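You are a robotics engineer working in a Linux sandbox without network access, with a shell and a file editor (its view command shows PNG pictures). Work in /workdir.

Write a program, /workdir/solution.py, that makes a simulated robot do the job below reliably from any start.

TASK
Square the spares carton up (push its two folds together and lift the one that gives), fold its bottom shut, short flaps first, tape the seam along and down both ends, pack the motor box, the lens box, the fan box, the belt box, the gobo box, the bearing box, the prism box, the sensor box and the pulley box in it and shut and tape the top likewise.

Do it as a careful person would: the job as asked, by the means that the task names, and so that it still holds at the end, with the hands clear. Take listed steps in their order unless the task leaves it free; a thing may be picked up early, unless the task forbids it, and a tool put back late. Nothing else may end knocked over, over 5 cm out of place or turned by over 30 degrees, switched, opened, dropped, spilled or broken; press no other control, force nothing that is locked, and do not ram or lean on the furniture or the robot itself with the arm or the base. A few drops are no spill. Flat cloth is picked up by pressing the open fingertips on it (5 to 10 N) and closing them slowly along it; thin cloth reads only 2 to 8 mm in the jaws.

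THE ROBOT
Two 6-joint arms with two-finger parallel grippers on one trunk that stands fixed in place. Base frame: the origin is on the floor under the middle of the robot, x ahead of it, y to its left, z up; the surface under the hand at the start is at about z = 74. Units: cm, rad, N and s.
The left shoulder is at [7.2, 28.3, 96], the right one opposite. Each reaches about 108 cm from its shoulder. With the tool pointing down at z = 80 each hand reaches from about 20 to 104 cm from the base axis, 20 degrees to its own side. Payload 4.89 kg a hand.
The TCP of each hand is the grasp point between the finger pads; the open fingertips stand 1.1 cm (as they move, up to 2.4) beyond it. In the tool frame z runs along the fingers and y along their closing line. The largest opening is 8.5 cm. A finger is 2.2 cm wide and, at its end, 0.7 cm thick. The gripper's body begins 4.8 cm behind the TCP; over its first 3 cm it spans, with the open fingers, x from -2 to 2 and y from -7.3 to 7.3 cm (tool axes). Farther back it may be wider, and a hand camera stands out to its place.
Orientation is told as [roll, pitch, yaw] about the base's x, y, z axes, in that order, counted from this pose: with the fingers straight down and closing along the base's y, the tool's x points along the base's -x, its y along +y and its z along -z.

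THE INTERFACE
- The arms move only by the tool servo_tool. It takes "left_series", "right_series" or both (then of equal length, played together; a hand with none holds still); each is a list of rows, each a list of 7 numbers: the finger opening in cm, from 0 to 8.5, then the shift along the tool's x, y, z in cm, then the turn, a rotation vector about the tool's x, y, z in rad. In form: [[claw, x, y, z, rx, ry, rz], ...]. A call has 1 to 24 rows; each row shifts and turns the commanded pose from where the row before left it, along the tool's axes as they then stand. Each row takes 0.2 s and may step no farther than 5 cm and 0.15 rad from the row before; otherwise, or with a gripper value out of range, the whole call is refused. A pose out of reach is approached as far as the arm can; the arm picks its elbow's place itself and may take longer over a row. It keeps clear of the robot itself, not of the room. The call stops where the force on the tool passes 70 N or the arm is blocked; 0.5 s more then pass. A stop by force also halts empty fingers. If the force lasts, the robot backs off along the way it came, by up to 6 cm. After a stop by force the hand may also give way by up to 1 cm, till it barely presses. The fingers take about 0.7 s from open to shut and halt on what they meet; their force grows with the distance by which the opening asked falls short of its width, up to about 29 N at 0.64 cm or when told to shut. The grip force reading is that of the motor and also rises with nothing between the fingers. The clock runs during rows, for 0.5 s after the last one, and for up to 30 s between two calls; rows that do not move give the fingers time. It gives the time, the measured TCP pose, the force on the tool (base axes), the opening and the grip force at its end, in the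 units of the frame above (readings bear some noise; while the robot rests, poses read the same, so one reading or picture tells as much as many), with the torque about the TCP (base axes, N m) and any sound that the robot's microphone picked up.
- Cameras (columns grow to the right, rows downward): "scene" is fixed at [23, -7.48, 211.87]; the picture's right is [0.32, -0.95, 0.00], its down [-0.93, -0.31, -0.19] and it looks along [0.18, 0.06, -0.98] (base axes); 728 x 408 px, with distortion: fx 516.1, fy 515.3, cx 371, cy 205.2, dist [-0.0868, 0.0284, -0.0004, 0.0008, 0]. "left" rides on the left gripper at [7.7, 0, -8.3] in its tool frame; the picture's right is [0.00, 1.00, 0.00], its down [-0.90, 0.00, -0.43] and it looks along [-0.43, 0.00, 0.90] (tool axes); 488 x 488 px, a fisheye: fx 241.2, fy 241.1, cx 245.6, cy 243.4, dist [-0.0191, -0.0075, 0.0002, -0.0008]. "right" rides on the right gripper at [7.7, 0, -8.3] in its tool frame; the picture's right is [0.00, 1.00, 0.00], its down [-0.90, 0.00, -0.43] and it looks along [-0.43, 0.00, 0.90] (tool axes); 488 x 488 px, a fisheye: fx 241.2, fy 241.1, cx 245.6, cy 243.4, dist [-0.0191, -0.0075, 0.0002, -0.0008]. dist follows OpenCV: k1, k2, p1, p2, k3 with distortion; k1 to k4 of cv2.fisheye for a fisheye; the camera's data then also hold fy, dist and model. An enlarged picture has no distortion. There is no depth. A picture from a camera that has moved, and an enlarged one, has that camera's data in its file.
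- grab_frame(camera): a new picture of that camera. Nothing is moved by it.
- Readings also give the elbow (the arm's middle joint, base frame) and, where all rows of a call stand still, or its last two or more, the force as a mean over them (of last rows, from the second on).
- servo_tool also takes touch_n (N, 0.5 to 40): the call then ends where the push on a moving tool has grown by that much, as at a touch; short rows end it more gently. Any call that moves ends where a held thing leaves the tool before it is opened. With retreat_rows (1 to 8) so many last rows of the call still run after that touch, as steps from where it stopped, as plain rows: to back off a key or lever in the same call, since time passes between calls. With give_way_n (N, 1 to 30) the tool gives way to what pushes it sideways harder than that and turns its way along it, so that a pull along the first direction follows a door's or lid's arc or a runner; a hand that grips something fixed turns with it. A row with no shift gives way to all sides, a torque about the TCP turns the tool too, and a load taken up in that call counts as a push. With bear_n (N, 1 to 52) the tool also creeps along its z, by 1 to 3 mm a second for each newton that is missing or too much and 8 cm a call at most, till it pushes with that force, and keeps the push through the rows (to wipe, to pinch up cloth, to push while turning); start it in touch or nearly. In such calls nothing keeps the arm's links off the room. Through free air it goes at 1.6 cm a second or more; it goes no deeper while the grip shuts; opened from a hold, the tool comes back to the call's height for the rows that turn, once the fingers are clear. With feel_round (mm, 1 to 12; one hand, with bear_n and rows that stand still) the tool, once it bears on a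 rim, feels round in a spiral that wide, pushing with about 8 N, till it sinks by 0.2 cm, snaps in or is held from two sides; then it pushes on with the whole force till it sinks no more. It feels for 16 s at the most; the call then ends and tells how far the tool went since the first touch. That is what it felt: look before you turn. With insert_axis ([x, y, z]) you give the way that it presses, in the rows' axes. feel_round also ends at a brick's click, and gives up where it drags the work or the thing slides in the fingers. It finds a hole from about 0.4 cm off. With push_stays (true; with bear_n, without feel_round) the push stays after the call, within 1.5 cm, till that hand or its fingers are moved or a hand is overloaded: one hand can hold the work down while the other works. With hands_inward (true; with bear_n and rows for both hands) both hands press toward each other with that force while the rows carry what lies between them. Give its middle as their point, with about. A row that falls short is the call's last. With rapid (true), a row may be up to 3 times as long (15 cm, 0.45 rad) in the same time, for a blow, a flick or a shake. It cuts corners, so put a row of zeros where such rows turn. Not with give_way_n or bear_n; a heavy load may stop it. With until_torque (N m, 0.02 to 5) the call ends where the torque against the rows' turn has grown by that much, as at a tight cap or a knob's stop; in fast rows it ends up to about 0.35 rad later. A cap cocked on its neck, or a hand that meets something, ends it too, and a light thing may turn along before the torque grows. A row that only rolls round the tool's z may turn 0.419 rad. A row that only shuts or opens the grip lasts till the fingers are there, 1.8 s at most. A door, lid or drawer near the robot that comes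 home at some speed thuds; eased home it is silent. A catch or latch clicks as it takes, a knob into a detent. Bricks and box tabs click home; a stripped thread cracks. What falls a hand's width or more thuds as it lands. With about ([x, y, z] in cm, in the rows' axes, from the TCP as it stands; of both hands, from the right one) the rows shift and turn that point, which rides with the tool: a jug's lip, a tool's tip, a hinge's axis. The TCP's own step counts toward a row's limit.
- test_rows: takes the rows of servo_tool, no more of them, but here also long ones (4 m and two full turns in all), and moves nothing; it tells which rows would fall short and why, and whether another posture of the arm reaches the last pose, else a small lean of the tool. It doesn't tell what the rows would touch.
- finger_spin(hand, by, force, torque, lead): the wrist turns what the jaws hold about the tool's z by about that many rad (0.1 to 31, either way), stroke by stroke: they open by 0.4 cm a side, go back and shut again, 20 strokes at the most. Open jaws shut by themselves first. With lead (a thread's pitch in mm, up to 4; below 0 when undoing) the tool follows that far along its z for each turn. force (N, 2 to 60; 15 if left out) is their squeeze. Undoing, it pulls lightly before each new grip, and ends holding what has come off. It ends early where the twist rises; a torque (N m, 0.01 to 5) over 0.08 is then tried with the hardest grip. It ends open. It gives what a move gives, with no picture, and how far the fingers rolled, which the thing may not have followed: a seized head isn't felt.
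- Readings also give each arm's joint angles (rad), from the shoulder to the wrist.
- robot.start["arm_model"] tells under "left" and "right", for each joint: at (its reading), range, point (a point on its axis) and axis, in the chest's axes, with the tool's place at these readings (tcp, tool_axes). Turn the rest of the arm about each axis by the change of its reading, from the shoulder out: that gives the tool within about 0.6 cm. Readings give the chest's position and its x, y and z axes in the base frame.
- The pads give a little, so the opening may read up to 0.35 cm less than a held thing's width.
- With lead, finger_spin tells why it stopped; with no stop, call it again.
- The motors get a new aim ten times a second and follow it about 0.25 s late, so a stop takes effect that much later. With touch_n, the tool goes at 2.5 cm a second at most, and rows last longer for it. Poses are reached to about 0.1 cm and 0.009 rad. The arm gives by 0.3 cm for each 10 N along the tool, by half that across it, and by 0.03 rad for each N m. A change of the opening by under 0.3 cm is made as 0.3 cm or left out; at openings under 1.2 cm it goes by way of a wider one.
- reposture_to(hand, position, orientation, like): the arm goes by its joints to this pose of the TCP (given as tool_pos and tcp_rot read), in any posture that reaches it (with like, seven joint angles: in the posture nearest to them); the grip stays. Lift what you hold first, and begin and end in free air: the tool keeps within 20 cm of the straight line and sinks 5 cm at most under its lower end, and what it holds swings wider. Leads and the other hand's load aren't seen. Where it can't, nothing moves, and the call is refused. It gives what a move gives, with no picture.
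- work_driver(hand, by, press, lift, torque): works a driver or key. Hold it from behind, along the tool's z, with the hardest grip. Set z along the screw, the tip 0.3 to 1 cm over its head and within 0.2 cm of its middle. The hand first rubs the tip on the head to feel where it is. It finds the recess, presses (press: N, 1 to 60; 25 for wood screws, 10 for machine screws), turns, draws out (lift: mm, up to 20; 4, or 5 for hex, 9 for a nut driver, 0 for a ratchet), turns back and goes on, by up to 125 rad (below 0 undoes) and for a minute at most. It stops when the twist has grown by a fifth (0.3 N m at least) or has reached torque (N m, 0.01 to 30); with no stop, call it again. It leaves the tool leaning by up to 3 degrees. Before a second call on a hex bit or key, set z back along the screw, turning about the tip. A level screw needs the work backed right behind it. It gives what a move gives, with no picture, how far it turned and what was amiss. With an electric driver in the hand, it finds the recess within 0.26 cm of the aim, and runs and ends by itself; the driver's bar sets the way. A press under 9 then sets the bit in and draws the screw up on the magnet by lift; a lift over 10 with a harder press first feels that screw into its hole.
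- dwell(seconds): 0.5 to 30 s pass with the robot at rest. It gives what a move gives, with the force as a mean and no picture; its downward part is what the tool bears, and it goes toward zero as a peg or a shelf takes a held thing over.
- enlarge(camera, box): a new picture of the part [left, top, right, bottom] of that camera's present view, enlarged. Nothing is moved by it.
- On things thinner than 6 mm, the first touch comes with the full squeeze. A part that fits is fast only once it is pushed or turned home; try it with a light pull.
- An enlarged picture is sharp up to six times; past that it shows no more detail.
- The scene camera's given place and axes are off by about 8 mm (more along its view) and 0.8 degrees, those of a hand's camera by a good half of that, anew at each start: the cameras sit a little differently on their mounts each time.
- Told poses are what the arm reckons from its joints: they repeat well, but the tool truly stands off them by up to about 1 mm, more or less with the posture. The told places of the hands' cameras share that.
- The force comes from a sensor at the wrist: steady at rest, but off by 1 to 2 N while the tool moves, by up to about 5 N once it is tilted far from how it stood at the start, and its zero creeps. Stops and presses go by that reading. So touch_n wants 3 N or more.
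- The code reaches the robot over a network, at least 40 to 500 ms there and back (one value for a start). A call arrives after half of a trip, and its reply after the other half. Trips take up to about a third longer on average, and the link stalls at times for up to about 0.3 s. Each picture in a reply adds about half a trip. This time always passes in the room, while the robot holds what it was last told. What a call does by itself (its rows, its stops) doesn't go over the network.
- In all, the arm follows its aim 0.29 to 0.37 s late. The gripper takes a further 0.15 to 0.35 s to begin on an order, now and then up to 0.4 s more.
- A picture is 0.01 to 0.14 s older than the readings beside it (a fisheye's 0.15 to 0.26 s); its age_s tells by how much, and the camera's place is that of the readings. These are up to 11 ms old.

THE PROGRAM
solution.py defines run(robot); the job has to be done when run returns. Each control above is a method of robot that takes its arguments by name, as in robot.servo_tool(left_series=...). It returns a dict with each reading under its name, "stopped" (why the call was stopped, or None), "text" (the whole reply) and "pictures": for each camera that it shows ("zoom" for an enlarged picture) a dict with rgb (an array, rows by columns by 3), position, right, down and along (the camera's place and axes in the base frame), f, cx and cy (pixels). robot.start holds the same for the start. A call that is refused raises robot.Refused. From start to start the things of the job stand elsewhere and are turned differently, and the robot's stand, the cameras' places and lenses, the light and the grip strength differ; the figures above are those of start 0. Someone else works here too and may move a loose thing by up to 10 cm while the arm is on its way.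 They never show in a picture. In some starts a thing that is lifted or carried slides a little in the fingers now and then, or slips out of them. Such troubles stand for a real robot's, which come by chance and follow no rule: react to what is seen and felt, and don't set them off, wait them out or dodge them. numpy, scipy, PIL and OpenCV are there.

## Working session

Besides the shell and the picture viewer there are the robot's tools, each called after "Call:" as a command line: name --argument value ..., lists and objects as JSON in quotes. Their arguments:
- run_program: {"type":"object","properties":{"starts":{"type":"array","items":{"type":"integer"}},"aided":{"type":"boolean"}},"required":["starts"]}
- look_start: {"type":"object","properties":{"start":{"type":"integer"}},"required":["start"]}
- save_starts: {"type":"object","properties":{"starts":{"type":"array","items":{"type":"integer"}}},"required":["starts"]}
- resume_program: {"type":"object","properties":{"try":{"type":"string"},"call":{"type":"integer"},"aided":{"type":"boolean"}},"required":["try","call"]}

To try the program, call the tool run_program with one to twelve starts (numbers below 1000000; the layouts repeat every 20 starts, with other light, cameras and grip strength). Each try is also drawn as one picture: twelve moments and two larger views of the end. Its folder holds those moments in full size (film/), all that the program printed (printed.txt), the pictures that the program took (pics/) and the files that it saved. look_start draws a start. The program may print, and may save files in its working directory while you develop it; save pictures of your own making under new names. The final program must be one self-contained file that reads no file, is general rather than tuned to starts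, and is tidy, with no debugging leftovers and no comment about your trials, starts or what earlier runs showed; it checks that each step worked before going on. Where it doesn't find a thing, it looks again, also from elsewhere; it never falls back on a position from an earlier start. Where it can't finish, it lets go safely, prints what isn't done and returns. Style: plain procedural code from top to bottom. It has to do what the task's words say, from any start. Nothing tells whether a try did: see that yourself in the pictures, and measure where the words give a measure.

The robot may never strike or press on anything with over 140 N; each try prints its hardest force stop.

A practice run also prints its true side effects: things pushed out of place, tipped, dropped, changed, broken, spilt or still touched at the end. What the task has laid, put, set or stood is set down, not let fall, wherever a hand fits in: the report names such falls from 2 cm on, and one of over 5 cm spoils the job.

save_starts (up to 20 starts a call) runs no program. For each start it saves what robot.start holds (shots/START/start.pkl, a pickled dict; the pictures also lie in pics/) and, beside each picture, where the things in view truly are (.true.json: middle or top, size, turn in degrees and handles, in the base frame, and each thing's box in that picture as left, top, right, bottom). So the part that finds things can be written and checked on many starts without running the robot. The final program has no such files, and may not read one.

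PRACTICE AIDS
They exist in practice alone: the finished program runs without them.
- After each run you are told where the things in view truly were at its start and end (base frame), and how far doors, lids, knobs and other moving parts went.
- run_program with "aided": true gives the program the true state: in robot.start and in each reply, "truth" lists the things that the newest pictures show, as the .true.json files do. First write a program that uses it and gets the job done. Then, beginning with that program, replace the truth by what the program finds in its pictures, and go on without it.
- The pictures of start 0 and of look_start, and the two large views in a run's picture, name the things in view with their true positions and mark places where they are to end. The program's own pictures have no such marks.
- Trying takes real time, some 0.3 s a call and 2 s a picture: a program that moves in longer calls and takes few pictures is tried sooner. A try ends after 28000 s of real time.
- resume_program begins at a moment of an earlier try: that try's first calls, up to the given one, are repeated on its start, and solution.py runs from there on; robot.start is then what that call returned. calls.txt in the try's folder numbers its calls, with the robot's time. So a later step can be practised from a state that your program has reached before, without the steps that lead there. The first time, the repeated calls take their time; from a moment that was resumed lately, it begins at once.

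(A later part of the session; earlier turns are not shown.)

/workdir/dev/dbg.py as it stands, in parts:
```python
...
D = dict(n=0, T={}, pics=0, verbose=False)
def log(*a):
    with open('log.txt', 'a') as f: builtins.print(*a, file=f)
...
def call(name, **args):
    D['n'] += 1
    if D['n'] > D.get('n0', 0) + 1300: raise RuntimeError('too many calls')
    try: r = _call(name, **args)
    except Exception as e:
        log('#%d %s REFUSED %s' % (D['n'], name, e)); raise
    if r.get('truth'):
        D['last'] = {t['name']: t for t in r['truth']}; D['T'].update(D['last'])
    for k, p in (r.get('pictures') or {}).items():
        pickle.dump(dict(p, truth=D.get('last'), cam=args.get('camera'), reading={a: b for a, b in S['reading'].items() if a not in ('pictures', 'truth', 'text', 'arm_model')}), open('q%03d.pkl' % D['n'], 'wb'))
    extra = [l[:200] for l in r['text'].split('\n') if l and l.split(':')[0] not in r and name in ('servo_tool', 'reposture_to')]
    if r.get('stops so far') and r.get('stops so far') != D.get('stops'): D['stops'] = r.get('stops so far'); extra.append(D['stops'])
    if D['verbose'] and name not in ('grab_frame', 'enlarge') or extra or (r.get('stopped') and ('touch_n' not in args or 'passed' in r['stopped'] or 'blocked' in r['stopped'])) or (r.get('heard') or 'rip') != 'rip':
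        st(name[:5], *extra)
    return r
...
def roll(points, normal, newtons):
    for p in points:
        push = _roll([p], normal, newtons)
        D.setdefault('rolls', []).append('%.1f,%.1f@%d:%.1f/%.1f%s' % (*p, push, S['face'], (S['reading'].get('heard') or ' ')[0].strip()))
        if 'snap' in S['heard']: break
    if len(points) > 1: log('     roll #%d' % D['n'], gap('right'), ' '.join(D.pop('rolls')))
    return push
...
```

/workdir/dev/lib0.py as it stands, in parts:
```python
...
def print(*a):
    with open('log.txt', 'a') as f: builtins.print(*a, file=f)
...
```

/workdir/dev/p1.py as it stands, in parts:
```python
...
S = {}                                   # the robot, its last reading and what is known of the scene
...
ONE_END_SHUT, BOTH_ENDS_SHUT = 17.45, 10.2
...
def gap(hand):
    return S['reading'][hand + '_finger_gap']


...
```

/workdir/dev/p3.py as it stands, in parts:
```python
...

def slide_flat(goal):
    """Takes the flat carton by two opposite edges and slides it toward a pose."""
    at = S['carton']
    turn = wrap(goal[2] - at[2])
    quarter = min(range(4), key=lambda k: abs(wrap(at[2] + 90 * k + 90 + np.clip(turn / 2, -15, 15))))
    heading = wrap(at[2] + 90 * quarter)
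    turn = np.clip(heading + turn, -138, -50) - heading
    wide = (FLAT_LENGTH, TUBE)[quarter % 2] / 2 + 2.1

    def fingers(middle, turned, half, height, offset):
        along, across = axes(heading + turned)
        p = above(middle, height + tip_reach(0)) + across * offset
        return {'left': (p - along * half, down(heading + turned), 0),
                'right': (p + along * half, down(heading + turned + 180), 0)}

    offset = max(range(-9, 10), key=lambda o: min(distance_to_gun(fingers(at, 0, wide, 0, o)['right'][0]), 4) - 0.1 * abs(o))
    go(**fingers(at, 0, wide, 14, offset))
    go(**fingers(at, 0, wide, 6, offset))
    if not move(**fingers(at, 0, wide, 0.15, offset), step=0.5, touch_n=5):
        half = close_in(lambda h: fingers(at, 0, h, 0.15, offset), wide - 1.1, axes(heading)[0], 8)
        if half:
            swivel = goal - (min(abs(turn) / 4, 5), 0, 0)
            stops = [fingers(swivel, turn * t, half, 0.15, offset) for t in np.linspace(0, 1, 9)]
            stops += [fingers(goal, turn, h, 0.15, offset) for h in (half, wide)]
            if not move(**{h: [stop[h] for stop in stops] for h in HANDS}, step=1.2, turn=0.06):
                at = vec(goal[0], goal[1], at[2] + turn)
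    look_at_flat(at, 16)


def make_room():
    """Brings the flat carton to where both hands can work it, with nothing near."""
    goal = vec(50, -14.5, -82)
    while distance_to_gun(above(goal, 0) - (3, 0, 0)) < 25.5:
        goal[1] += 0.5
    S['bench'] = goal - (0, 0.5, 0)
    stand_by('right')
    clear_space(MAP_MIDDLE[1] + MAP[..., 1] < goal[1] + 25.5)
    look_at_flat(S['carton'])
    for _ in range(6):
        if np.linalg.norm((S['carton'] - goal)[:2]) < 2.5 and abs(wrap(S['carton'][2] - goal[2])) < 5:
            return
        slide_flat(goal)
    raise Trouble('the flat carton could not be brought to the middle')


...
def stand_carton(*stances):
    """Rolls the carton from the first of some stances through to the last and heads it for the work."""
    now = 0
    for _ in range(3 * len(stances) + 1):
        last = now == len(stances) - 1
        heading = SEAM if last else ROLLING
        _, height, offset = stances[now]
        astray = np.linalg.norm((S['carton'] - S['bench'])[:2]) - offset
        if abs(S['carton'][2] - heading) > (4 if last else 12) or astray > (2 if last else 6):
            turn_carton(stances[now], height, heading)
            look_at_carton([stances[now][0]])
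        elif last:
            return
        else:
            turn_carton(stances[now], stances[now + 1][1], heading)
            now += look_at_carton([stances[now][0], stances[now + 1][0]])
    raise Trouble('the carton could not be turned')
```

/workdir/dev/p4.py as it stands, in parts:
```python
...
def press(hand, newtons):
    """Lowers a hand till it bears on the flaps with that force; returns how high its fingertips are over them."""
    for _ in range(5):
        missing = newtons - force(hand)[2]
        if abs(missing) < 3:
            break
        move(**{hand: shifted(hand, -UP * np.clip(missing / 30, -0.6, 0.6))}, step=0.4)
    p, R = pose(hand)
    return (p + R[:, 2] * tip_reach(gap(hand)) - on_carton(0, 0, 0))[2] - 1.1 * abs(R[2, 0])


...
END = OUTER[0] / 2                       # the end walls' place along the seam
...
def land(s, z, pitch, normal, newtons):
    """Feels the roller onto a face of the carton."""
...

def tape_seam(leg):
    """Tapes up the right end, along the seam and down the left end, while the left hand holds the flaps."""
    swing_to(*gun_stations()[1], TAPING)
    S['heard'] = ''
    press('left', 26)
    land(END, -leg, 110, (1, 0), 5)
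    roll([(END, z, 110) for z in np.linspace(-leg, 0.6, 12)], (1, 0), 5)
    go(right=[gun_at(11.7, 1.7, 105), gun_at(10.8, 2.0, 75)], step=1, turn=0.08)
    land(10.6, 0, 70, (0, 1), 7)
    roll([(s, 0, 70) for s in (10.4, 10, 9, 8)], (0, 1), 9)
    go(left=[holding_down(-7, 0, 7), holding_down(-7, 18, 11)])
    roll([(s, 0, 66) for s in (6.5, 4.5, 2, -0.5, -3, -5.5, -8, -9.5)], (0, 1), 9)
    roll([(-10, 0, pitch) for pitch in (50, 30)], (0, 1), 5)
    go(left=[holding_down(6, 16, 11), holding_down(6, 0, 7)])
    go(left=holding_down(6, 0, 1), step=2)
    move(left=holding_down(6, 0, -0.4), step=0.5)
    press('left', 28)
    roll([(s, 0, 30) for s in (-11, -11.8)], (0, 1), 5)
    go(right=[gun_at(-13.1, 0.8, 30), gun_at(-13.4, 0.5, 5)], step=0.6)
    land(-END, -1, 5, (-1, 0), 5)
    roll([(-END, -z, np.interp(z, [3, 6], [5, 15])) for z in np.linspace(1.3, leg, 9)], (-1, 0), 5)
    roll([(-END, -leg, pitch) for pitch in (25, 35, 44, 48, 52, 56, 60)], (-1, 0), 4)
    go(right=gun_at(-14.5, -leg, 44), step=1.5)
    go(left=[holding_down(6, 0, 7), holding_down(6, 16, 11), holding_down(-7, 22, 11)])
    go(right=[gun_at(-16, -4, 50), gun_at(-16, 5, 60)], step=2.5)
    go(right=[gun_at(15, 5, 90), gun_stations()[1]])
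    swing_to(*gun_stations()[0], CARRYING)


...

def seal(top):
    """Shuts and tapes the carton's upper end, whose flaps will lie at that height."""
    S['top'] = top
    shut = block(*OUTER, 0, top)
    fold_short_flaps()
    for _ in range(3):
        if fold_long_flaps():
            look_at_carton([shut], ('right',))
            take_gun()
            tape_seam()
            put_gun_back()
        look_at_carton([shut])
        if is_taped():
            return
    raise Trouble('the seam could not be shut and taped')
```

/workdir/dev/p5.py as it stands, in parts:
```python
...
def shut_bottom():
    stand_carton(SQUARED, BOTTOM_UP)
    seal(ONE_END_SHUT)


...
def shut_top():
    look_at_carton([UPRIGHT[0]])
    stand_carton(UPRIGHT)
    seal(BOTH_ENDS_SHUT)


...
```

```bash
cd /workdir/dev && python3 - <<'E'
s=open('p3.py').read()
i=s.index('def slide_flat'); j=s.index('def make_room')
s=s[:i]+s[i:j].replace('0.15, offset','0.42, offset')+s[j:]
s=s.replace("astray > (2 if last else 6)","astray > (2 if last else 9.5)")
open('p3.py','w').write(s)
s=open('p4.py').read()
s=s.replace("        if abs(missing) < 3:\n","        if abs(missing) < 3 or gap(hand) > S['opening'][hand] + 0.6:\n")
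s=s.replace('''    land(END, -leg, 110, (1, 0), 5)
    roll([(END, z, 110) for z in np.linspace(-leg, 0.6, 12)], (1, 0), 5)''','''    land(END, -leg, 110, (1, 0), 5.5)
    roll([(END, z, 110) for z in (-leg, *np.linspace(-leg, 0.6, 10))], (1, 0), 5.5)''')
s=s.replace("def seal(top):","def seal(top, leg):").replace("            tape_seam()","            tape_seam(leg)")
open('p4.py','w').write(s)
s=open('p5.py').read()
s=s.replace("seal(ONE_END_SHUT)","seal(ONE_END_SHUT, 5.6)").replace("seal(BOTH_ENDS_SHUT)","seal(BOTH_ENDS_SHUT, 4.8)")
open('p5.py','w').write(s)
s=open('dbg.py').read()
s=s.replace("    if D['verbose'] and name not in","    if 'held thing' in (r.get('stopped') or '') and gap('left') > 5.5 and not extra and not r.get('heard'): return r\n    if D['verbose'] and name not in")
open('dbg.py','w').write(s)
E
cat > lg.py <<'E'
# python3 lg.py RUN : anomalies of each start of a run
import sys,glob,re
for d in sorted(glob.glob('/workdir/runs/'+sys.argv[1]+'*')):
    L=open(d+'/log.txt').read().split('\n'); print('#####',d[14:],L[-2][:60])
    n={}
    for l in L:
        m=re.match(r'  (\w+)\(',l); k=m and m[1]
        m2=re.match(r'== ([a-z_]+)\d',l); k=k or m2 and m2[1]
        if k: n[k]=n.get(k,0)+1
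        bad=(re.search(r'TROUBLE|SHORT|REFUSED|Traceback|Error|search_boxes|tip_flat|-> False|thud|passed|blocked|crack',l) or k=='pick' and l.endswith('None') or k=='close_in' and l.endswith('None')
             or l.startswith('#') and 'held thing' in l and float(re.findall(r'\] ([\d.]+) R',l)[0])<5.5 or l.startswith('#') and 'right hand): the held' in l or k=='press' and not -0.7<float(l.split('->')[1])<0.3)
        if bad: print('  ',l[:int(sys.argv[2]) if len(sys.argv)>2 else 200])
    print('   ',' '.join('%s:%d'%(k,n.get(k,0)) for k in ('pick','slide_flat','push_folds','turn_carton','look_at_carton','look_at_gun','fold_long_flaps','tape_seam','put_in')))
    rolls=[l for l in L if l.startswith('     roll #')]
    print('    rips',[len(re.findall(r'\dr( |$)',l)) for l in rolls],'snaps',sum(l.startswith('#') and 'snap' in l for l in L),'tape',[min(map(float,re.findall(r'-?[\d.]+',l))) for l in L if re.match(r'     -> \w+ \[',l)])
E
python3 lg.py 059; ./mk.sh p1.py p2.py p3.py p4.py p5.py dbg.py tf.py
```

```text
##### 059_start1 END #700
     pick('motor', 0) #84 -> None
     search_boxes() #103 -> {'motor': (array([ 70.21,   8.12, -37.35]), (4.6, 4.6, 3.6)), 'lens': (array([ 42.79,   2.83, -17.41]), (4.2, 4.2, 3.2)), 'fan': (array([60.67, 14.75, 34.93]), (4.5, 4.5, 2.4)
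    pick:18 slide_flat:1 push_folds:1 turn_carton:7 look_at_carton:13 look_at_gun:2 fold_long_flaps:2 tape_seam:2 put_in:9
    rips [2, 2, 7, 1, 0, 3, 0, 1, 1, 1, 1, 0, 1, 1] snaps 4 tape [0.62, 0.65]
##### 059_start3 END #693
     pick('sensor', 0) #84 -> None
     search_boxes() #103 -> {'motor': (array([57.08, 13.83, 11.13]), (4.6, 4.6, 3.6)), 'lens': (array([43.17, 15.75, 16.54]), (4.2, 4.2, 3.2)), 'fan': (array([ 67.04, -14.83,  46.31]), (4.5, 4.5, 2.4)), 
   #143 SHORT t234 L [ 70.9 -19.8  94.2] [-0.2  0.7  0.8] 5.33 R [ 47.9 -54.  104. ] [0.  0.2 0.3] 8.52   the left hand fell short {'left': array([ 71.5, -21.1,  94.1])} [0.611, 1.271, 0.0, 0.047, 1.323,
     press('left', 26) #274 -> -2.1043889882967397
    pick:17 slide_flat:1 push_folds:1 turn_carton:7 look_at_carton:13 look_at_gun:2 fold_long_flaps:2 tape_seam:2 put_in:9
    rips [2, 2, 7, 1, 0, 3, 0, 1, 1, 1, 1, 0, 1, 1] snaps 4 tape [0.52, 0.58]
##### 059_start5 END #701
   #163 servo t331 L [42.   4.8 76.4] [ 0.4  0.9 -0.8] 0.0 R [ 48.2 -33.8  76.5] [-0.1 -1.2 -0.2] 0.0 stopped in row 23 (left hand): the force on the tool passed its limit at 70 N (the reading  1, the ha
     press('left', 26) #279 -> -2.279846517019384
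    pick:17 slide_flat:3 push_folds:1 turn_carton:7 look_at_carton:13 look_at_gun:2 fold_long_flaps:2 tape_seam:2 put_in:9
    rips [2, 2, 7, 1, 0, 3, 0, 1, 1, 1, 1, 0, 1, 1] snaps 4 tape [0.44, 0.35]
```

Call:
run_program --starts '[100,102,104,106,107,108,109,110,111,112,113,114]' --aided true

```text
start 100: the program ran to its end; ended at 1137 s after 653 calls; force stops 0; side effects: none; picture: runs/064_start100/film.png
truly, at the start (base frame, cm): spares carton middle [46.0, -9.5, 74.2], turned -90.0 degrees; motor box middle [63.1, 11.8, 75.8], turned 100.0 degrees; spares carton inside top [41.8, -9.5, 81.8], turned -90.0 degrees; lens box middle [52.2, 30.8, 75.6], turned 163.0 degrees; fan box middle [35.6, 8.6, 75.2], turned 58.0 degrees; belt box middle [70.4, 11.7, 75.1], turned 138.0 degrees; gobo box middle [49.8, 12.4, 75.0], turned -85.0 degrees; bearing box middle [64.1, -5.2, 75.4], turned -148.0 degrees; prism box middle [38.6, 20.4, 75.5], turned 104.0 degrees; sensor box middle [62.1, 26.1, 75.0], turned 176.0 degrees; pulley box middle [48.8, 21.8, 75.3], turned -110.0 degrees; spares carton back top flap middle [54.6, -24.5, 75.1], turned to 0.0 degrees (shut 90.0, open 0.0); spares carton back wall middle [46.0, -24.5, 75.1], turned to 178.0 degrees (shut 90.0, open 0.0); red tape gun middle [49.9, -46.8, 76.9], turned 5.0 degrees; spares carton front top flap middle [54.6, -9.5, 74.2], turned to 0.0 degrees (shut 90.0, open 0.0); spares carton back bottom flap middle [37.4, -24.5, 75.1], turned to 0.0 degrees (shut 90.0, open 0.0)
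truly, at the end (base frame, cm): spares carton middle [56.4, -10.5, 79.0], turned -55.0 degrees; spares carton right top flap middle [54.3, -21.2, 83.4], turned to 90.0 degrees (shut 90.0, open 0.0); spares carton left top flap middle [46.1, -9.0, 83.4], turned to 90.0 degrees (shut 90.0, open 0.0); spares carton right wall middle [56.6, -24.3, 79.0], turned to 88.0 degrees (shut 90.0, open 0.0); spares carton left wall middle [43.9, -5.9, 79.0], turned to 88.0 degrees (shut 90.0, open 0.0); spares carton back top flap middle [47.2, -17.5, 83.8], turned to 90.3 degrees (shut 90.0, open 0.0); spares carton front top flap middle [53.3, -12.7, 83.8], turned to 90.3 degrees (shut 90.0, open 0.0); red tape gun middle [49.7, -46.6, 76.9], turned 6.0 degrees; spares carton back wall middle [44.1, -19.7, 79.0], turned to 92.0 degrees (shut 90.0, open 0.0); carton leaflet middle [88.9, -15.0, 87.3], turned -90.0 degrees
truly, parts that move: spares carton back top flap turns from 90 (shut) to 0 (open) degrees: 0 at the start, 0 to 90.4 on the way, 90.3 at the end; spares carton back wall turns from 90 (shut) to 0 (open) degrees: 178 at the start, 69.7 to 178 on the way, 92 at the end; spares carton front top flap turns from 90 (shut) to 0 (open) degrees: 0 at the start, 0 to 90.3 on the way, 90.3 at the end; spares carton back bottom flap turns from 90 (shut) to 0 (open) degrees: 0 at the start, -0.4 to 90.3 on the way, 90 at the end; spares carton left top flap turns from 90 (shut) to 0 (open) degrees: 0 at the start, 0 to 91.6 on the way, 90 at the end; spares carton left wall turns from 90 (shut) to 0 (open) degrees: 2 at the start, 2 to 110.3 on the way, 88 at the end; spares carton left bottom flap turns from 90 (shut) to 0 (open) degrees: 0 at the start, 0 to 92 on the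 way, 89.7 at the end; spares carton right top flap turns from 90 (shut) to 0 (open) degrees: -0 at the start, -0 to 90.7 on the way, 90 at the end
The carton is packed, and taped at the bottom and the top.

start 102: the program ran to its end; ended at 1266 s after 684 calls; force stops 0; side effects: none; picture: runs/064_start102/film.png
truly, at the start (base frame, cm): spares carton middle [52.3, -21.5, 74.2], turned -83.0 degrees; motor box middle [70.0, 3.0, 75.8], turned 0.0 degrees; spares carton inside top [48.1, -22.0, 81.8], turned -83.0 degrees; lens box middle [78.8, 9.7, 75.6], turned 93.0 degrees; fan box middle [46.1, 18.0, 75.2], turned -71.0 degrees; belt box middle [55.7, 12.4, 75.1], turned 49.0 degrees; gobo box middle [62.3, 25.5, 75.0], turned 76.0 degrees; bearing box middle [80.1, -0.8, 75.4], turned -131.0 degrees; prism box middle [54.9, 22.0, 75.5], turned 81.0 degrees; sensor box middle [41.7, -2.6, 75.0], turned -108.0 degrees; pulley box middle [51.1, 0.7, 75.3], turned -124.0 degrees; spares carton back wall middle [54.1, -36.4, 75.1], turned to 178.0 degrees (shut 90.0, open 0.0); spares carton back bottom flap middle [45.5, -37.4, 75.1], turned to 0.0 degrees (shut 90.0, open 0.0); spares carton back top flap middle [62.7, -35.4, 75.1], turned to 0.0 degrees (shut 90.0, open 0.0); spares carton left wall middle [51.9, -18.0, 74.8], turned to 2.0 degrees (shut 90.0, open 0.0); spares carton front bottom flap middle [43.7, -22.6, 74.2], turned to 0.0 degrees (shut 90.0, open 0.0)
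truly, at the end (base frame, cm): spares carton middle [56.5, -10.7, 79.0], turned -55.0 degrees; spares carton right top flap middle [54.4, -21.2, 83.4], turned to 89.9 degrees (shut 90.0, open 0.0); spares carton left top flap middle [46.1, -9.1, 83.4], turned to 89.9 degrees (shut 90.0, open 0.0); spares carton left wall middle [43.9, -6.0, 79.0], turned to 88.9 degrees (shut 90.0, open 0.0); spares carton right wall middle [56.7, -24.3, 79.0], turned to 88.9 degrees (shut 90.0, open 0.0); spares carton back top flap middle [47.2, -17.5, 83.8], turned to 90.2 degrees (shut 90.0, open 0.0); spares carton front top flap middle [53.4, -12.8, 83.8], turned to 90.2 degrees (shut 90.0, open 0.0); spares carton back wall middle [44.1, -19.7, 79.0], turned to 91.2 degrees (shut 90.0, open 0.0); red tape gun middle [55.8, -57.1, 76.9], turned 19.0 degrees; carton leaflet middle [94.8, -29.4, 87.3], turned -92.0 degrees
truly, parts that move: spares carton back wall turns from 90 (shut) to 0 (open) degrees: 178 at the start, 69.8 to 178 on the way, 91.2 at the end; spares carton back bottom flap turns from 90 (shut) to 0 (open) degrees: 0 at the start, 0 to 90.3 on the way, 90 at the end; spares carton back top flap turns from 90 (shut) to 0 (open) degrees: 0 at the start, 0 to 90.4 on the way, 90.2 at the end; spares carton left wall turns from 90 (shut) to 0 (open) degrees: 2 at the start, 2 to 110.2 on the way, 88.9 at the end; spares carton front bottom flap turns from 90 (shut) to 0 (open) degrees: 0 at the start, 0 to 90.4 on the way, 90 at the end; spares carton left top flap turns from 90 (shut) to 0 (open) degrees: 0 at the start, 0 to 91.5 on the way, 89.9 at the end; spares carton front top flap turns from 90 (shut) to 0 (open) degrees: 0 at the start, 0 to 90.2 on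 the way, 90.2 at the end; spares carton left bottom flap turns from 90 (shut) to 0 (open) degrees: 0 at the start, 0 to 92.3 on the way, 89.7 at the end
The carton is packed, and taped at the bottom and the top.

start 104: the program ran to its end; ended at 1611 s after 772 calls; force stops 1, the hardest at 70 N; side effects: sp gun is still touched; picture: runs/064_start104/film.png
truly, at the start (base frame, cm): spares carton middle [47.3, -12.9, 74.2], turned -54.0 degrees; motor box middle [64.8, 5.4, 75.8], turned 167.0 degrees; spares carton inside top [44.0, -15.4, 81.8], turned -54.0 degrees; lens box middle [59.9, 19.5, 75.6], turned 146.0 degrees; fan box middle [78.7, 20.0, 75.2], turned 9.0 degrees; belt box middle [69.6, -3.3, 75.1], turned -30.0 degrees; gobo box middle [55.3, 6.9, 75.0], turned -56.0 degrees; bearing box middle [54.5, 35.9, 75.4], turned -169.0 degrees; prism box middle [37.5, 11.8, 75.5], turned 49.0 degrees; sensor box middle [68.3, 22.5, 75.0], turned 178.0 degrees; pulley box middle [44.0, 19.6, 75.3], turned 67.0 degrees; spares carton front top flap middle [54.3, -7.8, 74.2], turned to 0.0 degrees (shut 90.0, open 0.0); spares carton back wall middle [56.2, -25.0, 75.1], turned to 178.0 degrees (shut 90.0, open 0.0); spares carton back top flap middle [63.2, -19.8, 75.1], turned to 0.0 degrees (shut 90.0, open 0.0); spares carton left top flap middle [51.9, -5.2, 74.8], turned to 0.0 degrees (shut 90.0, open 0.0); spares carton left wall middle [45.3, -10.1, 74.8], turned to 2.0 degrees (shut 90.0, open 0.0)
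truly, at the end (base frame, cm): spares carton middle [56.4, -9.9, 79.0], turned -56.0 degrees; motor box middle [47.3, -10.2, 76.5], turned 125.0 degrees; lens box middle [50.4, -14.8, 75.9], turned 126.0 degrees; fan box middle [53.6, -19.1, 75.9], turned 35.0 degrees; belt box middle [53.6, -19.3, 78.2], turned -55.0 degrees; gobo box middle [47.3, -10.2, 79.3], turned -55.0 degrees; bearing box middle [50.4, -14.8, 78.9], turned -144.0 degrees; prism box middle [53.7, -19.1, 80.8], turned 35.0 degrees; sensor box middle [47.3, -10.3, 81.3], turned -145.0 degrees; pulley box middle [50.6, -14.8, 81.6], turned 35.0 degrees; red tape gun middle [63.4, -33.5, 100.4], turned 106.0 degrees; spares carton right top flap middle [54.3, -20.7, 83.4], turned to 89.8 degrees (shut 90.0, open 0.0); spares carton front top flap middle [53.2, -12.1, 83.8], turned to 89.9 degrees (shut 90.0, open 0.0); spares carton right wall middle [56.5, -23.7, 79.0], turned to 87.4 degrees (shut 90.0, open 0.0); spares carton left top flap middle [46.2, -8.3, 83.4], turned to 89.8 degrees (shut 90.0, open 0.0); spares carton back top flap middle [47.2, -17.0, 83.8], turned to 90.2 degrees (shut 90.0, open 0.0)
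truly, parts that move: spares carton front top flap turns from 90 (shut) to 0 (open) degrees: 0 at the start, 0 to 89.9 on the way, 89.9 at the end; spares carton back wall turns from 90 (shut) to 0 (open) degrees: 178 at the start, 70.3 to 178 on the way, 92.4 at the end; spares carton back top flap turns from 90 (shut) to 0 (open) degrees: 0 at the start, 0 to 90.4 on the way, 90.2 at the end; spares carton left top flap turns from 90 (shut) to 0 (open) degrees: 0 at the start, 0 to 91.4 on the way, 89.8 at the end; spares carton left wall turns from 90 (shut) to 0 (open) degrees: 2 at the start, 2 to 109.7 on the way, 87.4 at the end; spares carton back bottom flap turns from 90 (shut) to 0 (open) degrees: 0 at the start, 0 to 90.3 on the way, 90 at the end; spares carton right bottom flap turns from 90 (shut) to 0 (open) degrees: -0 at the start, -0 to 92 on the way, 89.7 at the end; spares carton right wall turns from 90 (shut) to 0 (open) degrees: 2 at the start, 2 to 90.1 on the way, 87.4 at the end
Stopped because a move was stopped: the right hand fell short. Not done: shutting and taping the top.

start 106: the program ran to its end; ended at 1164 s after 663 calls; force stops 0; side effects: none; picture: runs/064_start106/film.png
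truly, at the start (base frame, cm): spares carton middle [53.3, -23.9, 74.2], turned -100.0 degrees; motor box middle [69.0, 19.9, 75.8], turned 62.0 degrees; spares carton inside top [49.1, -23.1, 81.8], turned -100.0 degrees; lens box middle [71.2, -7.0, 75.6], turned -11.0 degrees; fan box middle [37.2, 12.9, 75.2], turned -106.0 degrees; belt box middle [47.3, -5.0, 75.1], turned -113.0 degrees; gobo box middle [42.8, 5.1, 75.0], turned -110.0 degrees; bearing box middle [51.2, 11.5, 75.4], turned -1.0 degrees; prism box middle [73.2, 5.0, 75.5], turned -143.0 degrees; sensor box middle [62.7, 9.2, 75.0], turned -107.0 degrees; pulley box middle [55.3, -6.6, 75.3], turned -88.0 degrees; spares carton back top flap middle [59.1, -40.2, 75.1], turned to 0.0 degrees (shut 90.0, open 0.0); spares carton back wall middle [50.6, -38.6, 75.1], turned to 178.0 degrees (shut 90.0, open 0.0); spares carton back bottom flap middle [42.1, -37.1, 75.1], turned to 0.0 degrees (shut 90.0, open 0.0); spares carton front top flap middle [61.8, -25.4, 74.2], turned to 0.0 degrees (shut 90.0, open 0.0); spares carton left top flap middle [62.0, -21.9, 74.8], turned to 0.0 degrees (shut 90.0, open 0.0)
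truly, at the end (base frame, cm): spares carton middle [56.5, -10.5, 79.0], turned -56.0 degrees; spares carton right top flap middle [54.3, -21.1, 83.4], turned to 89.8 degrees (shut 90.0, open 0.0); spares carton left top flap middle [46.2, -8.8, 83.4], turned to 89.8 degrees (shut 90.0, open 0.0); spares carton right wall middle [56.5, -24.2, 79.0], turned to 88.6 degrees (shut 90.0, open 0.0); spares carton left wall middle [44.0, -5.7, 79.0], turned to 88.6 degrees (shut 90.0, open 0.0); spares carton back top flap middle [47.2, -17.3, 83.8], turned to 90.1 degrees (shut 90.0, open 0.0); spares carton front top flap middle [53.4, -12.7, 83.8], turned to 90.0 degrees (shut 90.0, open 0.0); spares carton back wall middle [44.0, -19.4, 79.0], turned to 91.4 degrees (shut 90.0, open 0.0); carton leaflet middle [89.1, -31.6, 87.3], turned -85.0 degrees; red tape gun middle [64.2, -65.3, 76.9], turned 18.0 degrees
truly, parts that move: spares carton back top flap turns from 90 (shut) to 0 (open) degrees: 0 at the start, 0 to 90.4 on the way, 90.1 at the end; spares carton back wall turns from 90 (shut) to 0 (open) degrees: 178 at the start, 70.3 to 178 on the way, 91.4 at the end; spares carton back bottom flap turns from 90 (shut) to 0 (open) degrees: 0 at the start, 0 to 90.3 on the way, 90 at the end; spares carton front top flap turns from 90 (shut) to 0 (open) degrees: 0 at the start, 0 to 90 on the way, 90 at the end; spares carton left top flap turns from 90 (shut) to 0 (open) degrees: 0 at the start, 0 to 91 on the way, 89.8 at the end; spares carton left wall turns from 90 (shut) to 0 (open) degrees: 2 at the start, 2 to 109.7 on the way, 88.6 at the end; spares carton left bottom flap turns from 90 (shut) to 0 (open) degrees: 0 at the start, 0 to 91.8 on the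 way, 89.7 at the end; spares carton front bottom flap turns from 90 (shut) to 0 (open) degrees: 0 at the start, 0 to 90.4 on the way, 90 at the end
The carton is packed, and taped at the bottom and the top.

start 107: the program ran to its end; ended at 154 s after 81 calls; force stops 0; side effects: none; picture: runs/064_start107/film.png
truly, at the start (base frame, cm): spares carton middle [40.5, -7.0, 74.2], turned -79.0 degrees; motor box middle [50.4, 11.2, 75.8], turned 31.0 degrees; spares carton inside top [36.4, -7.8, 81.8], turned -79.0 degrees; lens box middle [59.6, 32.7, 75.6], turned 45.0 degrees; fan box middle [33.6, 31.2, 75.2], turned -156.0 degrees; belt box middle [62.7, 2.6, 75.1], turned 71.0 degrees; gobo box middle [67.2, 21.8, 75.0], turned 51.0 degrees; bearing box middle [29.7, 16.8, 75.4], turned -19.0 degrees; prism box middle [36.6, 14.3, 75.5], turned 58.0 degrees; sensor box middle [48.2, 21.6, 75.0], turned 116.0 degrees; pulley box middle [51.8, 28.3, 75.3], turned 40.0 degrees; spares carton back top flap middle [51.8, -20.1, 75.1], turned to 0.0 degrees (shut 90.0, open 0.0); spares carton back wall middle [43.3, -21.7, 75.1], turned to 178.0 degrees (shut 90.0, open 0.0); carton leaflet middle [81.7, -8.0, 87.3], turned -86.0 degrees; spares carton front top flap middle [49.0, -5.4, 74.2], turned to 0.0 degrees (shut 90.0, open 0.0); spares carton left top flap middle [48.0, -2.0, 74.8], turned to 0.0 degrees (shut 90.0, open 0.0)
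truly, at the end (base frame, cm): motor box middle [56.6, 18.5, 75.8], turned 36.0 degrees; spares carton inside top [36.4, -7.8, 81.8], turned -79.0 degrees; lens box middle [59.6, 32.7, 75.6], turned 45.0 degrees; fan box middle [33.6, 31.2, 75.2], turned -156.0 degrees; belt box middle [68.3, 30.3, 75.1], turned 35.0 degrees; gobo box middle [67.2, 21.8, 75.0], turned 51.0 degrees; bearing box middle [29.7, 16.8, 75.4], turned -19.0 degrees; prism box middle [38.3, 18.7, 75.5], turned 35.0 degrees; sensor box middle [48.2, 21.6, 75.0], turned 116.0 degrees; pulley box middle [51.8, 28.3, 75.3], turned 40.0 degrees; red tape gun middle [49.5, -43.7, 76.9], turned 27.0 degrees; spares carton right top flap middle [52.1, -23.6, 74.4], turned to -0.0 degrees (shut 90.0, open 0.0); spares carton back top flap middle [51.8, -20.1, 75.1], turned to 0.0 degrees (shut 90.0, open 0.0); spares carton right wall middle [44.0, -25.2, 74.4], turned to 2.0 degrees (shut 90.0, open 0.0); spares carton back wall middle [43.3, -21.7, 75.1], turned to 178.0 degrees (shut 90.0, open 0.0); spares carton right bottom flap middle [35.9, -26.7, 74.4], turned to -0.0 degrees (shut 90.0, open 0.0)
truly, parts that move: spares carton back top flap turns from 90 (shut) to 0 (open) degrees: 0 at the start, 0 to 0 on the way, 0 at the end; spares carton back wall turns from 90 (shut) to 0 (open) degrees: 178 at the start, 178 to 178 on the way, 178 at the end; spares carton front top flap turns from 90 (shut) to 0 (open) degrees: 0 at the start, 0 to 0 on the way, 0 at the end; spares carton left top flap turns from 90 (shut) to 0 (open) degrees: 0 at the start, 0 to 0 on the way, 0 at the end; spares carton left wall turns from 90 (shut) to 0 (open) degrees: 2 at the start, 2 to 2 on the way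, 2 at the end; spares carton right top flap turns from 90 (shut) to 0 (open) degrees: -0 at the start, -0 to -0 on the way, -0 at the end; spares carton right wall turns from 90 (shut) to 0 (open) degrees: 2 at the start, 2 to 2 on the way, 2 at the end; spares carton back bottom flap turns from 90 (shut) to 0 (open) degrees: 0 at the start, 0 to 0 on the way, 0 at the end
Stopped because a move was stopped: the left hand fell short. Not done: making room, squaring the carton up, shutting and taping the bottom, turning the carton upright, packing the boxes, shutting and taping the top.

start 108: the program ran to its end; ended at 1290 s after 769 calls; force stops 0; side effects: none; picture: runs/064_start108/film.png
truly, at the start (base frame, cm): spares carton middle [56.0, -12.6, 74.2], turned -56.0 degrees; motor box middle [53.6, 5.3, 75.8], turned 22.0 degrees; spares carton inside top [52.5, -14.9, 81.8], turned -56.0 degrees; lens box middle [57.5, 33.3, 75.6], turned 26.0 degrees; fan box middle [54.9, 18.3, 75.2], turned 149.0 degrees; belt box middle [72.6, 11.2, 75.1], turned -65.0 degrees; gobo box middle [78.3, 0.4, 75.0], turned 72.0 degrees; bearing box middle [46.5, 9.0, 75.4], turned 140.0 degrees; prism box middle [62.6, 6.3, 75.5], turned -172.0 degrees; sensor box middle [73.2, 24.6, 75.0], turned -26.0 degrees; pulley box middle [47.0, 16.2, 75.3], turned 175.0 degrees; spares carton back wall middle [64.4, -25.0, 75.1], turned to 178.0 degrees (shut 90.0, open 0.0); spares carton back bottom flap middle [57.2, -29.8, 75.1], turned to 0.0 degrees (shut 90.0, open 0.0); spares carton right bottom flap middle [59.5, -32.5, 74.4], turned to -0.0 degrees (shut 90.0, open 0.0); spares carton back top flap middle [71.5, -20.2, 75.1], turned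 to 0.0 degrees (shut 90.0, open 0.0); spares carton front bottom flap middle [48.8, -17.4, 74.2], turned to 0.0 degrees (shut 90.0, open 0.0)
truly, at the end (base frame, cm): spares carton middle [56.4, -10.4, 79.0], turned -56.0 degrees; spares carton right top flap middle [54.3, -21.1, 83.4], turned to 90.0 degrees (shut 90.0, open 0.0); spares carton left top flap middle [46.2, -8.8, 83.4], turned to 90.0 degrees (shut 90.0, open 0.0); spares carton right wall middle [56.5, -24.2, 79.0], turned to 87.9 degrees (shut 90.0, open 0.0); spares carton left wall middle [43.9, -5.7, 79.0], turned to 87.9 degrees (shut 90.0, open 0.0); spares carton back top flap middle [47.2, -17.4, 83.8], turned to 90.3 degrees (shut 90.0, open 0.0); spares carton front top flap middle [53.2, -12.5, 83.8], turned to 90.3 degrees (shut 90.0, open 0.0); spares carton back wall middle [44.0, -19.5, 79.0], turned to 92.1 degrees (shut 90.0, open 0.0); red tape gun middle [64.7, -54.1, 76.9], turned 14.0 degrees
truly, parts that move: spares carton back wall turns from 90 (shut) to 0 (open) degrees: 178 at the start, 70.4 to 178 on the way, 92.1 at the end; spares carton back bottom flap turns from 90 (shut) to 0 (open) degrees: 0 at the start, 0 to 90.3 on the way, 90 at the end; spares carton right bottom flap turns from 90 (shut) to 0 (open) degrees: -0 at the start, -0 to 92.4 on the way, 89.7 at the end; spares carton back top flap turns from 90 (shut) to 0 (open) degrees: 0 at the start, 0 to 90.4 on the way, 90.3 at the end; spares carton front bottom flap turns from 90 (shut) to 0 (open) degrees: 0 at the start, 0 to 90.4 on the way, 90 at the end; spares carton left top flap turns from 90 (shut) to 0 (open) degrees: 0 at the start, 0 to 90.6 on the way, 90 at the end; spares carton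 left wall turns from 90 (shut) to 0 (open) degrees: 2 at the start, 2 to 109.6 on the way, 87.9 at the end; spares carton front top flap turns from 90 (shut) to 0 (open) degrees: 0 at the start, 0 to 90.3 on the way, 90.3 at the end
The carton is packed, and taped at the bottom and the top.

start 109: the program ran to its end; ended at 1211 s after 690 calls; force stops 0; side effects: none; picture: runs/064_start109/film.png
truly, at the start (base frame, cm): spares carton middle [51.0, -14.5, 74.2], turned -90.0 degrees; motor box middle [60.5, 3.3, 75.8], turned -61.0 degrees; spares carton inside top [46.8, -14.5, 81.8], turned -90.0 degrees; lens box middle [73.2, 3.4, 75.6], turned 12.0 degrees; fan box middle [70.1, -8.0, 75.2], turned 78.0 degrees; belt box middle [44.0, 7.1, 75.1], turned -100.0 degrees; gobo box middle [52.9, 26.8, 75.0], turned -88.0 degrees; bearing box middle [43.1, 12.5, 75.4], turned 3.0 degrees; prism box middle [54.5, 13.0, 75.5], turned 84.0 degrees; sensor box middle [71.1, 22.5, 75.0], turned 161.0 degrees; pulley box middle [50.8, -0.3, 75.3], turned 55.0 degrees; spares carton back top flap middle [59.6, -29.5, 75.1], turned to 0.0 degrees (shut 90.0, open 0.0); spares carton back wall middle [51.0, -29.5, 75.1], turned to 178.0 degrees (shut 90.0, open 0.0); red tape gun middle [54.9, -51.8, 76.9], turned 5.0 degrees; spares carton back bottom flap middle [42.4, -29.5, 75.1], turned to 0.0 degrees (shut 90.0, open 0.0); spares carton front top flap middle [59.6, -14.5, 74.2], turned to 0.0 degrees (shut 90.0, open 0.0)
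truly, at the end (base frame, cm): spares carton middle [56.5, -10.4, 79.0], turned -56.0 degrees; spares carton right top flap middle [54.3, -21.2, 83.4], turned to 90.0 degrees (shut 90.0, open 0.0); spares carton left top flap middle [46.4, -8.7, 83.4], turned to 90.0 degrees (shut 90.0, open 0.0); spares carton right wall middle [56.5, -24.3, 79.0], turned to 87.4 degrees (shut 90.0, open 0.0); spares carton left wall middle [44.1, -5.6, 79.0], turned to 87.4 degrees (shut 90.0, open 0.0); spares carton back top flap middle [47.3, -17.4, 83.8], turned to 90.3 degrees (shut 90.0, open 0.0); spares carton front top flap middle [53.3, -12.5, 83.8], turned to 90.3 degrees (shut 90.0, open 0.0); spares carton back wall middle [44.1, -19.5, 79.0], turned to 92.6 degrees (shut 90.0, open 0.0); red tape gun middle [54.7, -51.6, 76.9], turned 5.0 degrees; carton leaflet middle [93.9, -20.0, 87.3], turned -90.0 degrees
truly, parts that move: spares carton back top flap turns from 90 (shut) to 0 (open) degrees: 0 at the start, 0 to 90.4 on the way, 90.3 at the end; spares carton back wall turns from 90 (shut) to 0 (open) degrees: 178 at the start, 69.8 to 178 on the way, 92.6 at the end; spares carton back bottom flap turns from 90 (shut) to 0 (open) degrees: 0 at the start, -1.5 to 90.3 on the way, 89.8 at the end; spares carton front top flap turns from 90 (shut) to 0 (open) degrees: 0 at the start, 0 to 90.3 on the way, 90.3 at the end; spares carton left top flap turns from 90 (shut) to 0 (open) degrees: 0 at the start, 0 to 91.1 on the way, 90 at the end; spares carton left wall turns from 90 (shut) to 0 (open) degrees: 2 at the start, 2 to 110.2 on the way, 87.4 at the end; spares carton left bottom flap turns from 90 (shut) to 0 (open) degrees: 0 at the start, 0 to 92.1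 on the way, 89.7 at the end; spares carton front bottom flap turns from 90 (shut) to 0 (open) degrees: 0 at the start, -0.7 to 90.4 on the way, 89.9 at the end
The carton is packed, and taped at the bottom and the top.

start 110: the program ran to its end; ended at 195 s after 109 calls; force stops 0; side effects: none; picture: runs/064_start110/film.png
truly, at the start (base frame, cm): spares carton middle [54.9, -19.9, 74.2], turned -104.0 degrees; motor box middle [41.2, -1.5, 75.8], turned -105.0 degrees; spares carton inside top [50.8, -18.9, 81.8], turned -104.0 degrees; lens box middle [56.5, 5.6, 75.6], turned -43.0 degrees; fan box middle [50.0, -2.8, 75.2], turned 107.0 degrees; belt box middle [38.0, 8.0, 75.1], turned -134.0 degrees; gobo box middle [64.3, 4.9, 75.0], turned 73.0 degrees; bearing box middle [38.5, 19.0, 75.4], turned 85.0 degrees; prism box middle [48.6, 16.5, 75.5], turned -125.0 degrees; sensor box middle [47.9, 24.5, 75.0], turned 70.0 degrees; pulley box middle [61.6, 21.0, 75.3], turned -163.0 degrees; spares carton left wall middle [55.7, -16.5, 74.8], turned to 2.0 degrees (shut 90.0, open 0.0); spares carton left bottom flap middle [47.7, -14.5, 74.8], turned to 0.0 degrees (shut 90.0, open 0.0); spares carton front bottom flap middle [46.5, -17.8, 74.2], turned to 0.0 degrees (shut 90.0, open 0.0); spares carton left top flap middle [63.7, -18.4, 74.8], turned to 0.0 degrees (shut 90.0, open 0.0); spares carton front top flap middle [63.3, -22.0, 74.2], turned to 0.0 degrees (shut 90.0, open 0.0)
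truly, at the end (base frame, cm): motor box middle [56.8, 14.4, 75.8], turned -146.0 degrees; spares carton inside top [50.8, -18.9, 81.8], turned -104.0 degrees; lens box middle [66.3, 14.6, 75.6], turned -55.0 degrees; fan box middle [56.4, 27.3, 75.2], turned 124.0 degrees; belt box middle [35.7, 26.7, 75.1], turned -145.0 degrees; gobo box middle [68.7, 23.3, 75.0], turned 35.0 degrees; bearing box middle [38.5, 19.0, 75.4], turned 85.0 degrees; prism box middle [48.6, 16.5, 75.5], turned -125.0 degrees; sensor box middle [47.9, 24.5, 75.0], turned 70.0 degrees; pulley box middle [61.6, 21.0, 75.3], turned -163.0 degrees; spares carton back wall middle [51.3, -34.5, 75.1], turned to 178.0 degrees (shut 90.0, open 0.0); spares carton back bottom flap middle [42.9, -32.4, 75.1], turned to 0.0 degrees (shut 90.0, open 0.0); spares carton back top flap middle [59.7, -36.5, 75.1], turned to 0.0 degrees (shut 90.0, open 0.0); red tape gun middle [52.9, -55.9, 76.9], turned 17.0 degrees; spares carton front bottom flap middle [46.5, -17.8, 74.2], turned to 0.0 degrees (shut 90.0, open 0.0); spares carton left wall middle [55.7, -16.5, 74.8], turned to 2.0 degrees (shut 90.0, open 0.0)
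truly, parts that move: spares carton left wall turns from 90 (shut) to 0 (open) degrees: 2 at the start, 2 to 2 on the way, 2 at the end; spares carton left bottom flap turns from 90 (shut) to 0 (open) degrees: 0 at the start, 0 to 0 on the way, 0 at the end; spares carton front bottom flap turns from 90 (shut) to 0 (open) degrees: 0 at the start, 0 to 0 on the way, 0 at the end; spares carton left top flap turns from 90 (shut) to 0 (open) degrees: 0 at the start, 0 to 0 on the way, 0 at the end; spares carton front top flap turns from 90 (shut) to 0 (open) degrees: 0 at the start, 0 to 0 on the way, 0 at the end; spares carton back top flap turns from 90 (shut) to 0 (open) degrees: 0 at the start, 0 to 0 on the way, 0 at the end; spares carton back wall turns from 90 (shut) to 0 (open) degrees: 178 at the start, 178 to 178 on the way, 178 at the end; spares carton right wall turns from 90 (shut) to 0 (open) degrees: 2 at the start, 2 to 2 on the way, 2 at the end
Stopped because a move was stopped: the left hand fell short. Not done: making room, squaring the carton up, shutting and taping the bottom, turning the carton upright, packing the boxes, shutting and taping the top.

start 111: the program ran to its end; ended at 1480 s after 787 calls; force stops 0; side effects: none; picture: runs/064_start111/film.png
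truly, at the start (base frame, cm): spares carton middle [40.0, -27.4, 74.2], turned -56.0 degrees; motor box middle [36.1, -5.7, 75.8], turned -121.0 degrees; spares carton inside top [36.5, -29.7, 81.8], turned -56.0 degrees; lens box middle [65.3, -6.7, 75.6], turned 130.0 degrees; fan box middle [56.4, 1.8, 75.2], turned 169.0 degrees; belt box middle [66.7, 5.2, 75.1], turned 162.0 degrees; gobo box middle [37.3, 15.4, 75.0], turned -40.0 degrees; bearing box middle [46.9, 16.1, 75.4], turned 150.0 degrees; prism box middle [55.8, -17.0, 75.5], turned -173.0 degrees; sensor box middle [50.3, -5.3, 75.0], turned -117.0 degrees; pulley box middle [35.5, 5.4, 75.3], turned 162.0 degrees; red tape gun middle [59.5, -63.6, 76.9], turned 26.0 degrees; spares carton back top flap middle [55.5, -35.1, 75.1], turned to 0.0 degrees (shut 90.0, open 0.0); spares carton back wall middle [48.3, -39.9, 75.1], turned to 178.0 degrees (shut 90.0, open 0.0); spares carton back bottom flap middle [41.2, -44.6, 75.1], turned to 0.0 degrees (shut 90.0, open 0.0); carton leaflet middle [85.6, -23.7, 87.3], turned -97.0 degrees
truly, at the end (base frame, cm): spares carton middle [56.4, -10.6, 79.0], turned -56.0 degrees; spares carton right top flap middle [54.2, -21.3, 83.4], turned to 89.9 degrees (shut 90.0, open 0.0); spares carton left top flap middle [46.2, -9.0, 83.4], turned to 89.9 degrees (shut 90.0, open 0.0); spares carton right wall middle [56.5, -24.4, 79.0], turned to 87.9 degrees (shut 90.0, open 0.0); spares carton left wall middle [43.9, -5.9, 79.0], turned to 87.9 degrees (shut 90.0, open 0.0); spares carton back top flap middle [47.2, -17.5, 83.8], turned to 90.3 degrees (shut 90.0, open 0.0); spares carton front top flap middle [53.3, -12.8, 83.8], turned to 90.2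 degrees (shut 90.0, open 0.0); spares carton back wall middle [44.0, -19.7, 79.0], turned to 92.1 degrees (shut 90.0, open 0.0); carton leaflet middle [85.6, -23.7, 87.3], turned -97.0 degrees; red tape gun middle [63.5, -60.8, 76.9], turned 29.0 degrees
truly, parts that move: spares carton back top flap turns from 90 (shut) to 0 (open) degrees: 0 at the start, 0 to 90.4 on the way, 90.3 at the end; spares carton back wall turns from 90 (shut) to 0 (open) degrees: 178 at the start, 70.8 to 178 on the way, 92.1 at the end; spares carton back bottom flap turns from 90 (shut) to 0 (open) degrees: 0 at the start, -0.3 to 90.3 on the way, 90 at the end; spares carton left top flap turns from 90 (shut) to 0 (open) degrees: 0 at the start, 0 to 91.1 on the way, 89.9 at the end; spares carton front top flap turns from 90 (shut) to 0 (open) degrees: 0 at the start, 0 to 90.2 on the way, 90.2 at the end; spares carton left wall turns from 90 (shut) to 0 (open) degrees: 2 at the start, 2 to 109.2 on the way, 87.9 at the end; spares carton front bottom flap turns from 90 (shut) to 0 (open) degrees: 0 at the start, 0 to 90.4 on the way, 90 at the end; spares carton right top flap turns from 90 (shut) to 0 (open) degrees: -0 at the start, -0 to 90.7 on the way, 89.9 at the end
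The carton is packed, and taped at the bottom and the top.

start 112: the program ran to its end; ended at 1331 s after 695 calls; force stops 0; side effects: none; picture: runs/064_start112/film.png
truly, at the start (base frame, cm): spares carton middle [46.0, -19.5, 74.2], turned -90.0 degrees; motor box middle [73.1, 5.6, 75.8], turned 128.0 degrees; spares carton inside top [41.8, -19.5, 81.8], turned -90.0 degrees; lens box middle [52.8, -1.6, 75.6], turned -79.0 degrees; fan box middle [47.3, 10.0, 75.2], turned 33.0 degrees; belt box middle [65.6, 8.5, 75.1], turned -13.0 degrees; gobo box middle [58.6, 6.6, 75.0], turned -166.0 degrees; bearing box middle [73.2, 19.5, 75.4], turned -28.0 degrees; prism box middle [57.6, 20.1, 75.5], turned 23.0 degrees; sensor box middle [39.0, 3.4, 75.0], turned -43.0 degrees; pulley box middle [37.6, -3.7, 75.3], turned 112.0 degrees; spares carton back top flap middle [54.6, -34.5, 75.1], turned to 0.0 degrees (shut 90.0, open 0.0); spares carton front top flap middle [54.6, -19.5, 74.2], turned to 0.0 degrees (shut 90.0, open 0.0); spares carton back wall middle [46.0, -34.5, 75.1], turned to 178.0 degrees (shut 90.0, open 0.0); spares carton left top flap middle [54.2, -16.0, 74.8], turned to 0.0 degrees (shut 90.0, open 0.0); spares carton left wall middle [46.0, -16.0, 74.8], turned to 2.0 degrees (shut 90.0, open 0.0)
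truly, at the end (base frame, cm): spares carton middle [56.5, -10.6, 79.0], turned -56.0 degrees; spares carton right top flap middle [54.3, -21.2, 83.4], turned to 90.0 degrees (shut 90.0, open 0.0); spares carton left top flap middle [46.2, -8.9, 83.4], turned to 90.0 degrees (shut 90.0, open 0.0); spares carton right wall middle [56.5, -24.3, 79.0], turned to 88.5 degrees (shut 90.0, open 0.0); spares carton left wall middle [43.9, -5.8, 79.0], turned to 88.5 degrees (shut 90.0, open 0.0); spares carton back top flap middle [47.1, -17.4, 83.8], turned to 90.3 degrees (shut 90.0, open 0.0); spares carton front top flap middle [53.3, -12.7, 83.8], turned to 90.3 degrees (shut 90.0, open 0.0); spares carton back wall middle [44.0, -19.5, 79.0], turned to 91.5 degrees (shut 90.0, open 0.0); red tape gun middle [51.6, -54.1, 76.9], turned 31.0 degrees; carton leaflet middle [85.2, -23.9, 87.3], turned -91.0 degrees
truly, parts that move: spares carton back top flap turns from 90 (shut) to 0 (open) degrees: 0 at the start, 0 to 90.4 on the way, 90.3 at the end; spares carton front top flap turns from 90 (shut) to 0 (open) degrees: 0 at the start, 0 to 90.3 on the way, 90.3 at the end; spares carton back wall turns from 90 (shut) to 0 (open) degrees: 178 at the start, 70.2 to 178 on the way, 91.5 at the end; spares carton left top flap turns from 90 (shut) to 0 (open) degrees: 0 at the start, 0 to 91.3 on the way, 90 at the end; spares carton left wall turns from 90 (shut) to 0 (open) degrees: 2 at the start, 2 to 109.8 on the way, 88.5 at the end; spares carton left bottom flap turns from 90 (shut) to 0 (open) degrees: 0 at the start, 0 to 91.9 on the way, 89.7 at the end; spares carton right wall turns from 90 (shut) to 0 (open) degrees: 2 at the start, 2 to 89.4 on the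 way, 88.5 at the end; spares carton back bottom flap turns from 90 (shut) to 0 (open) degrees: 0 at the start, 0 to 90.3 on the way, 90 at the end
The carton is packed, and taped at the bottom and the top.

start 113: the program ran to its end; ended at 906 s after 449 calls; force stops 0; side effects: none; picture: runs/064_start113/film.png
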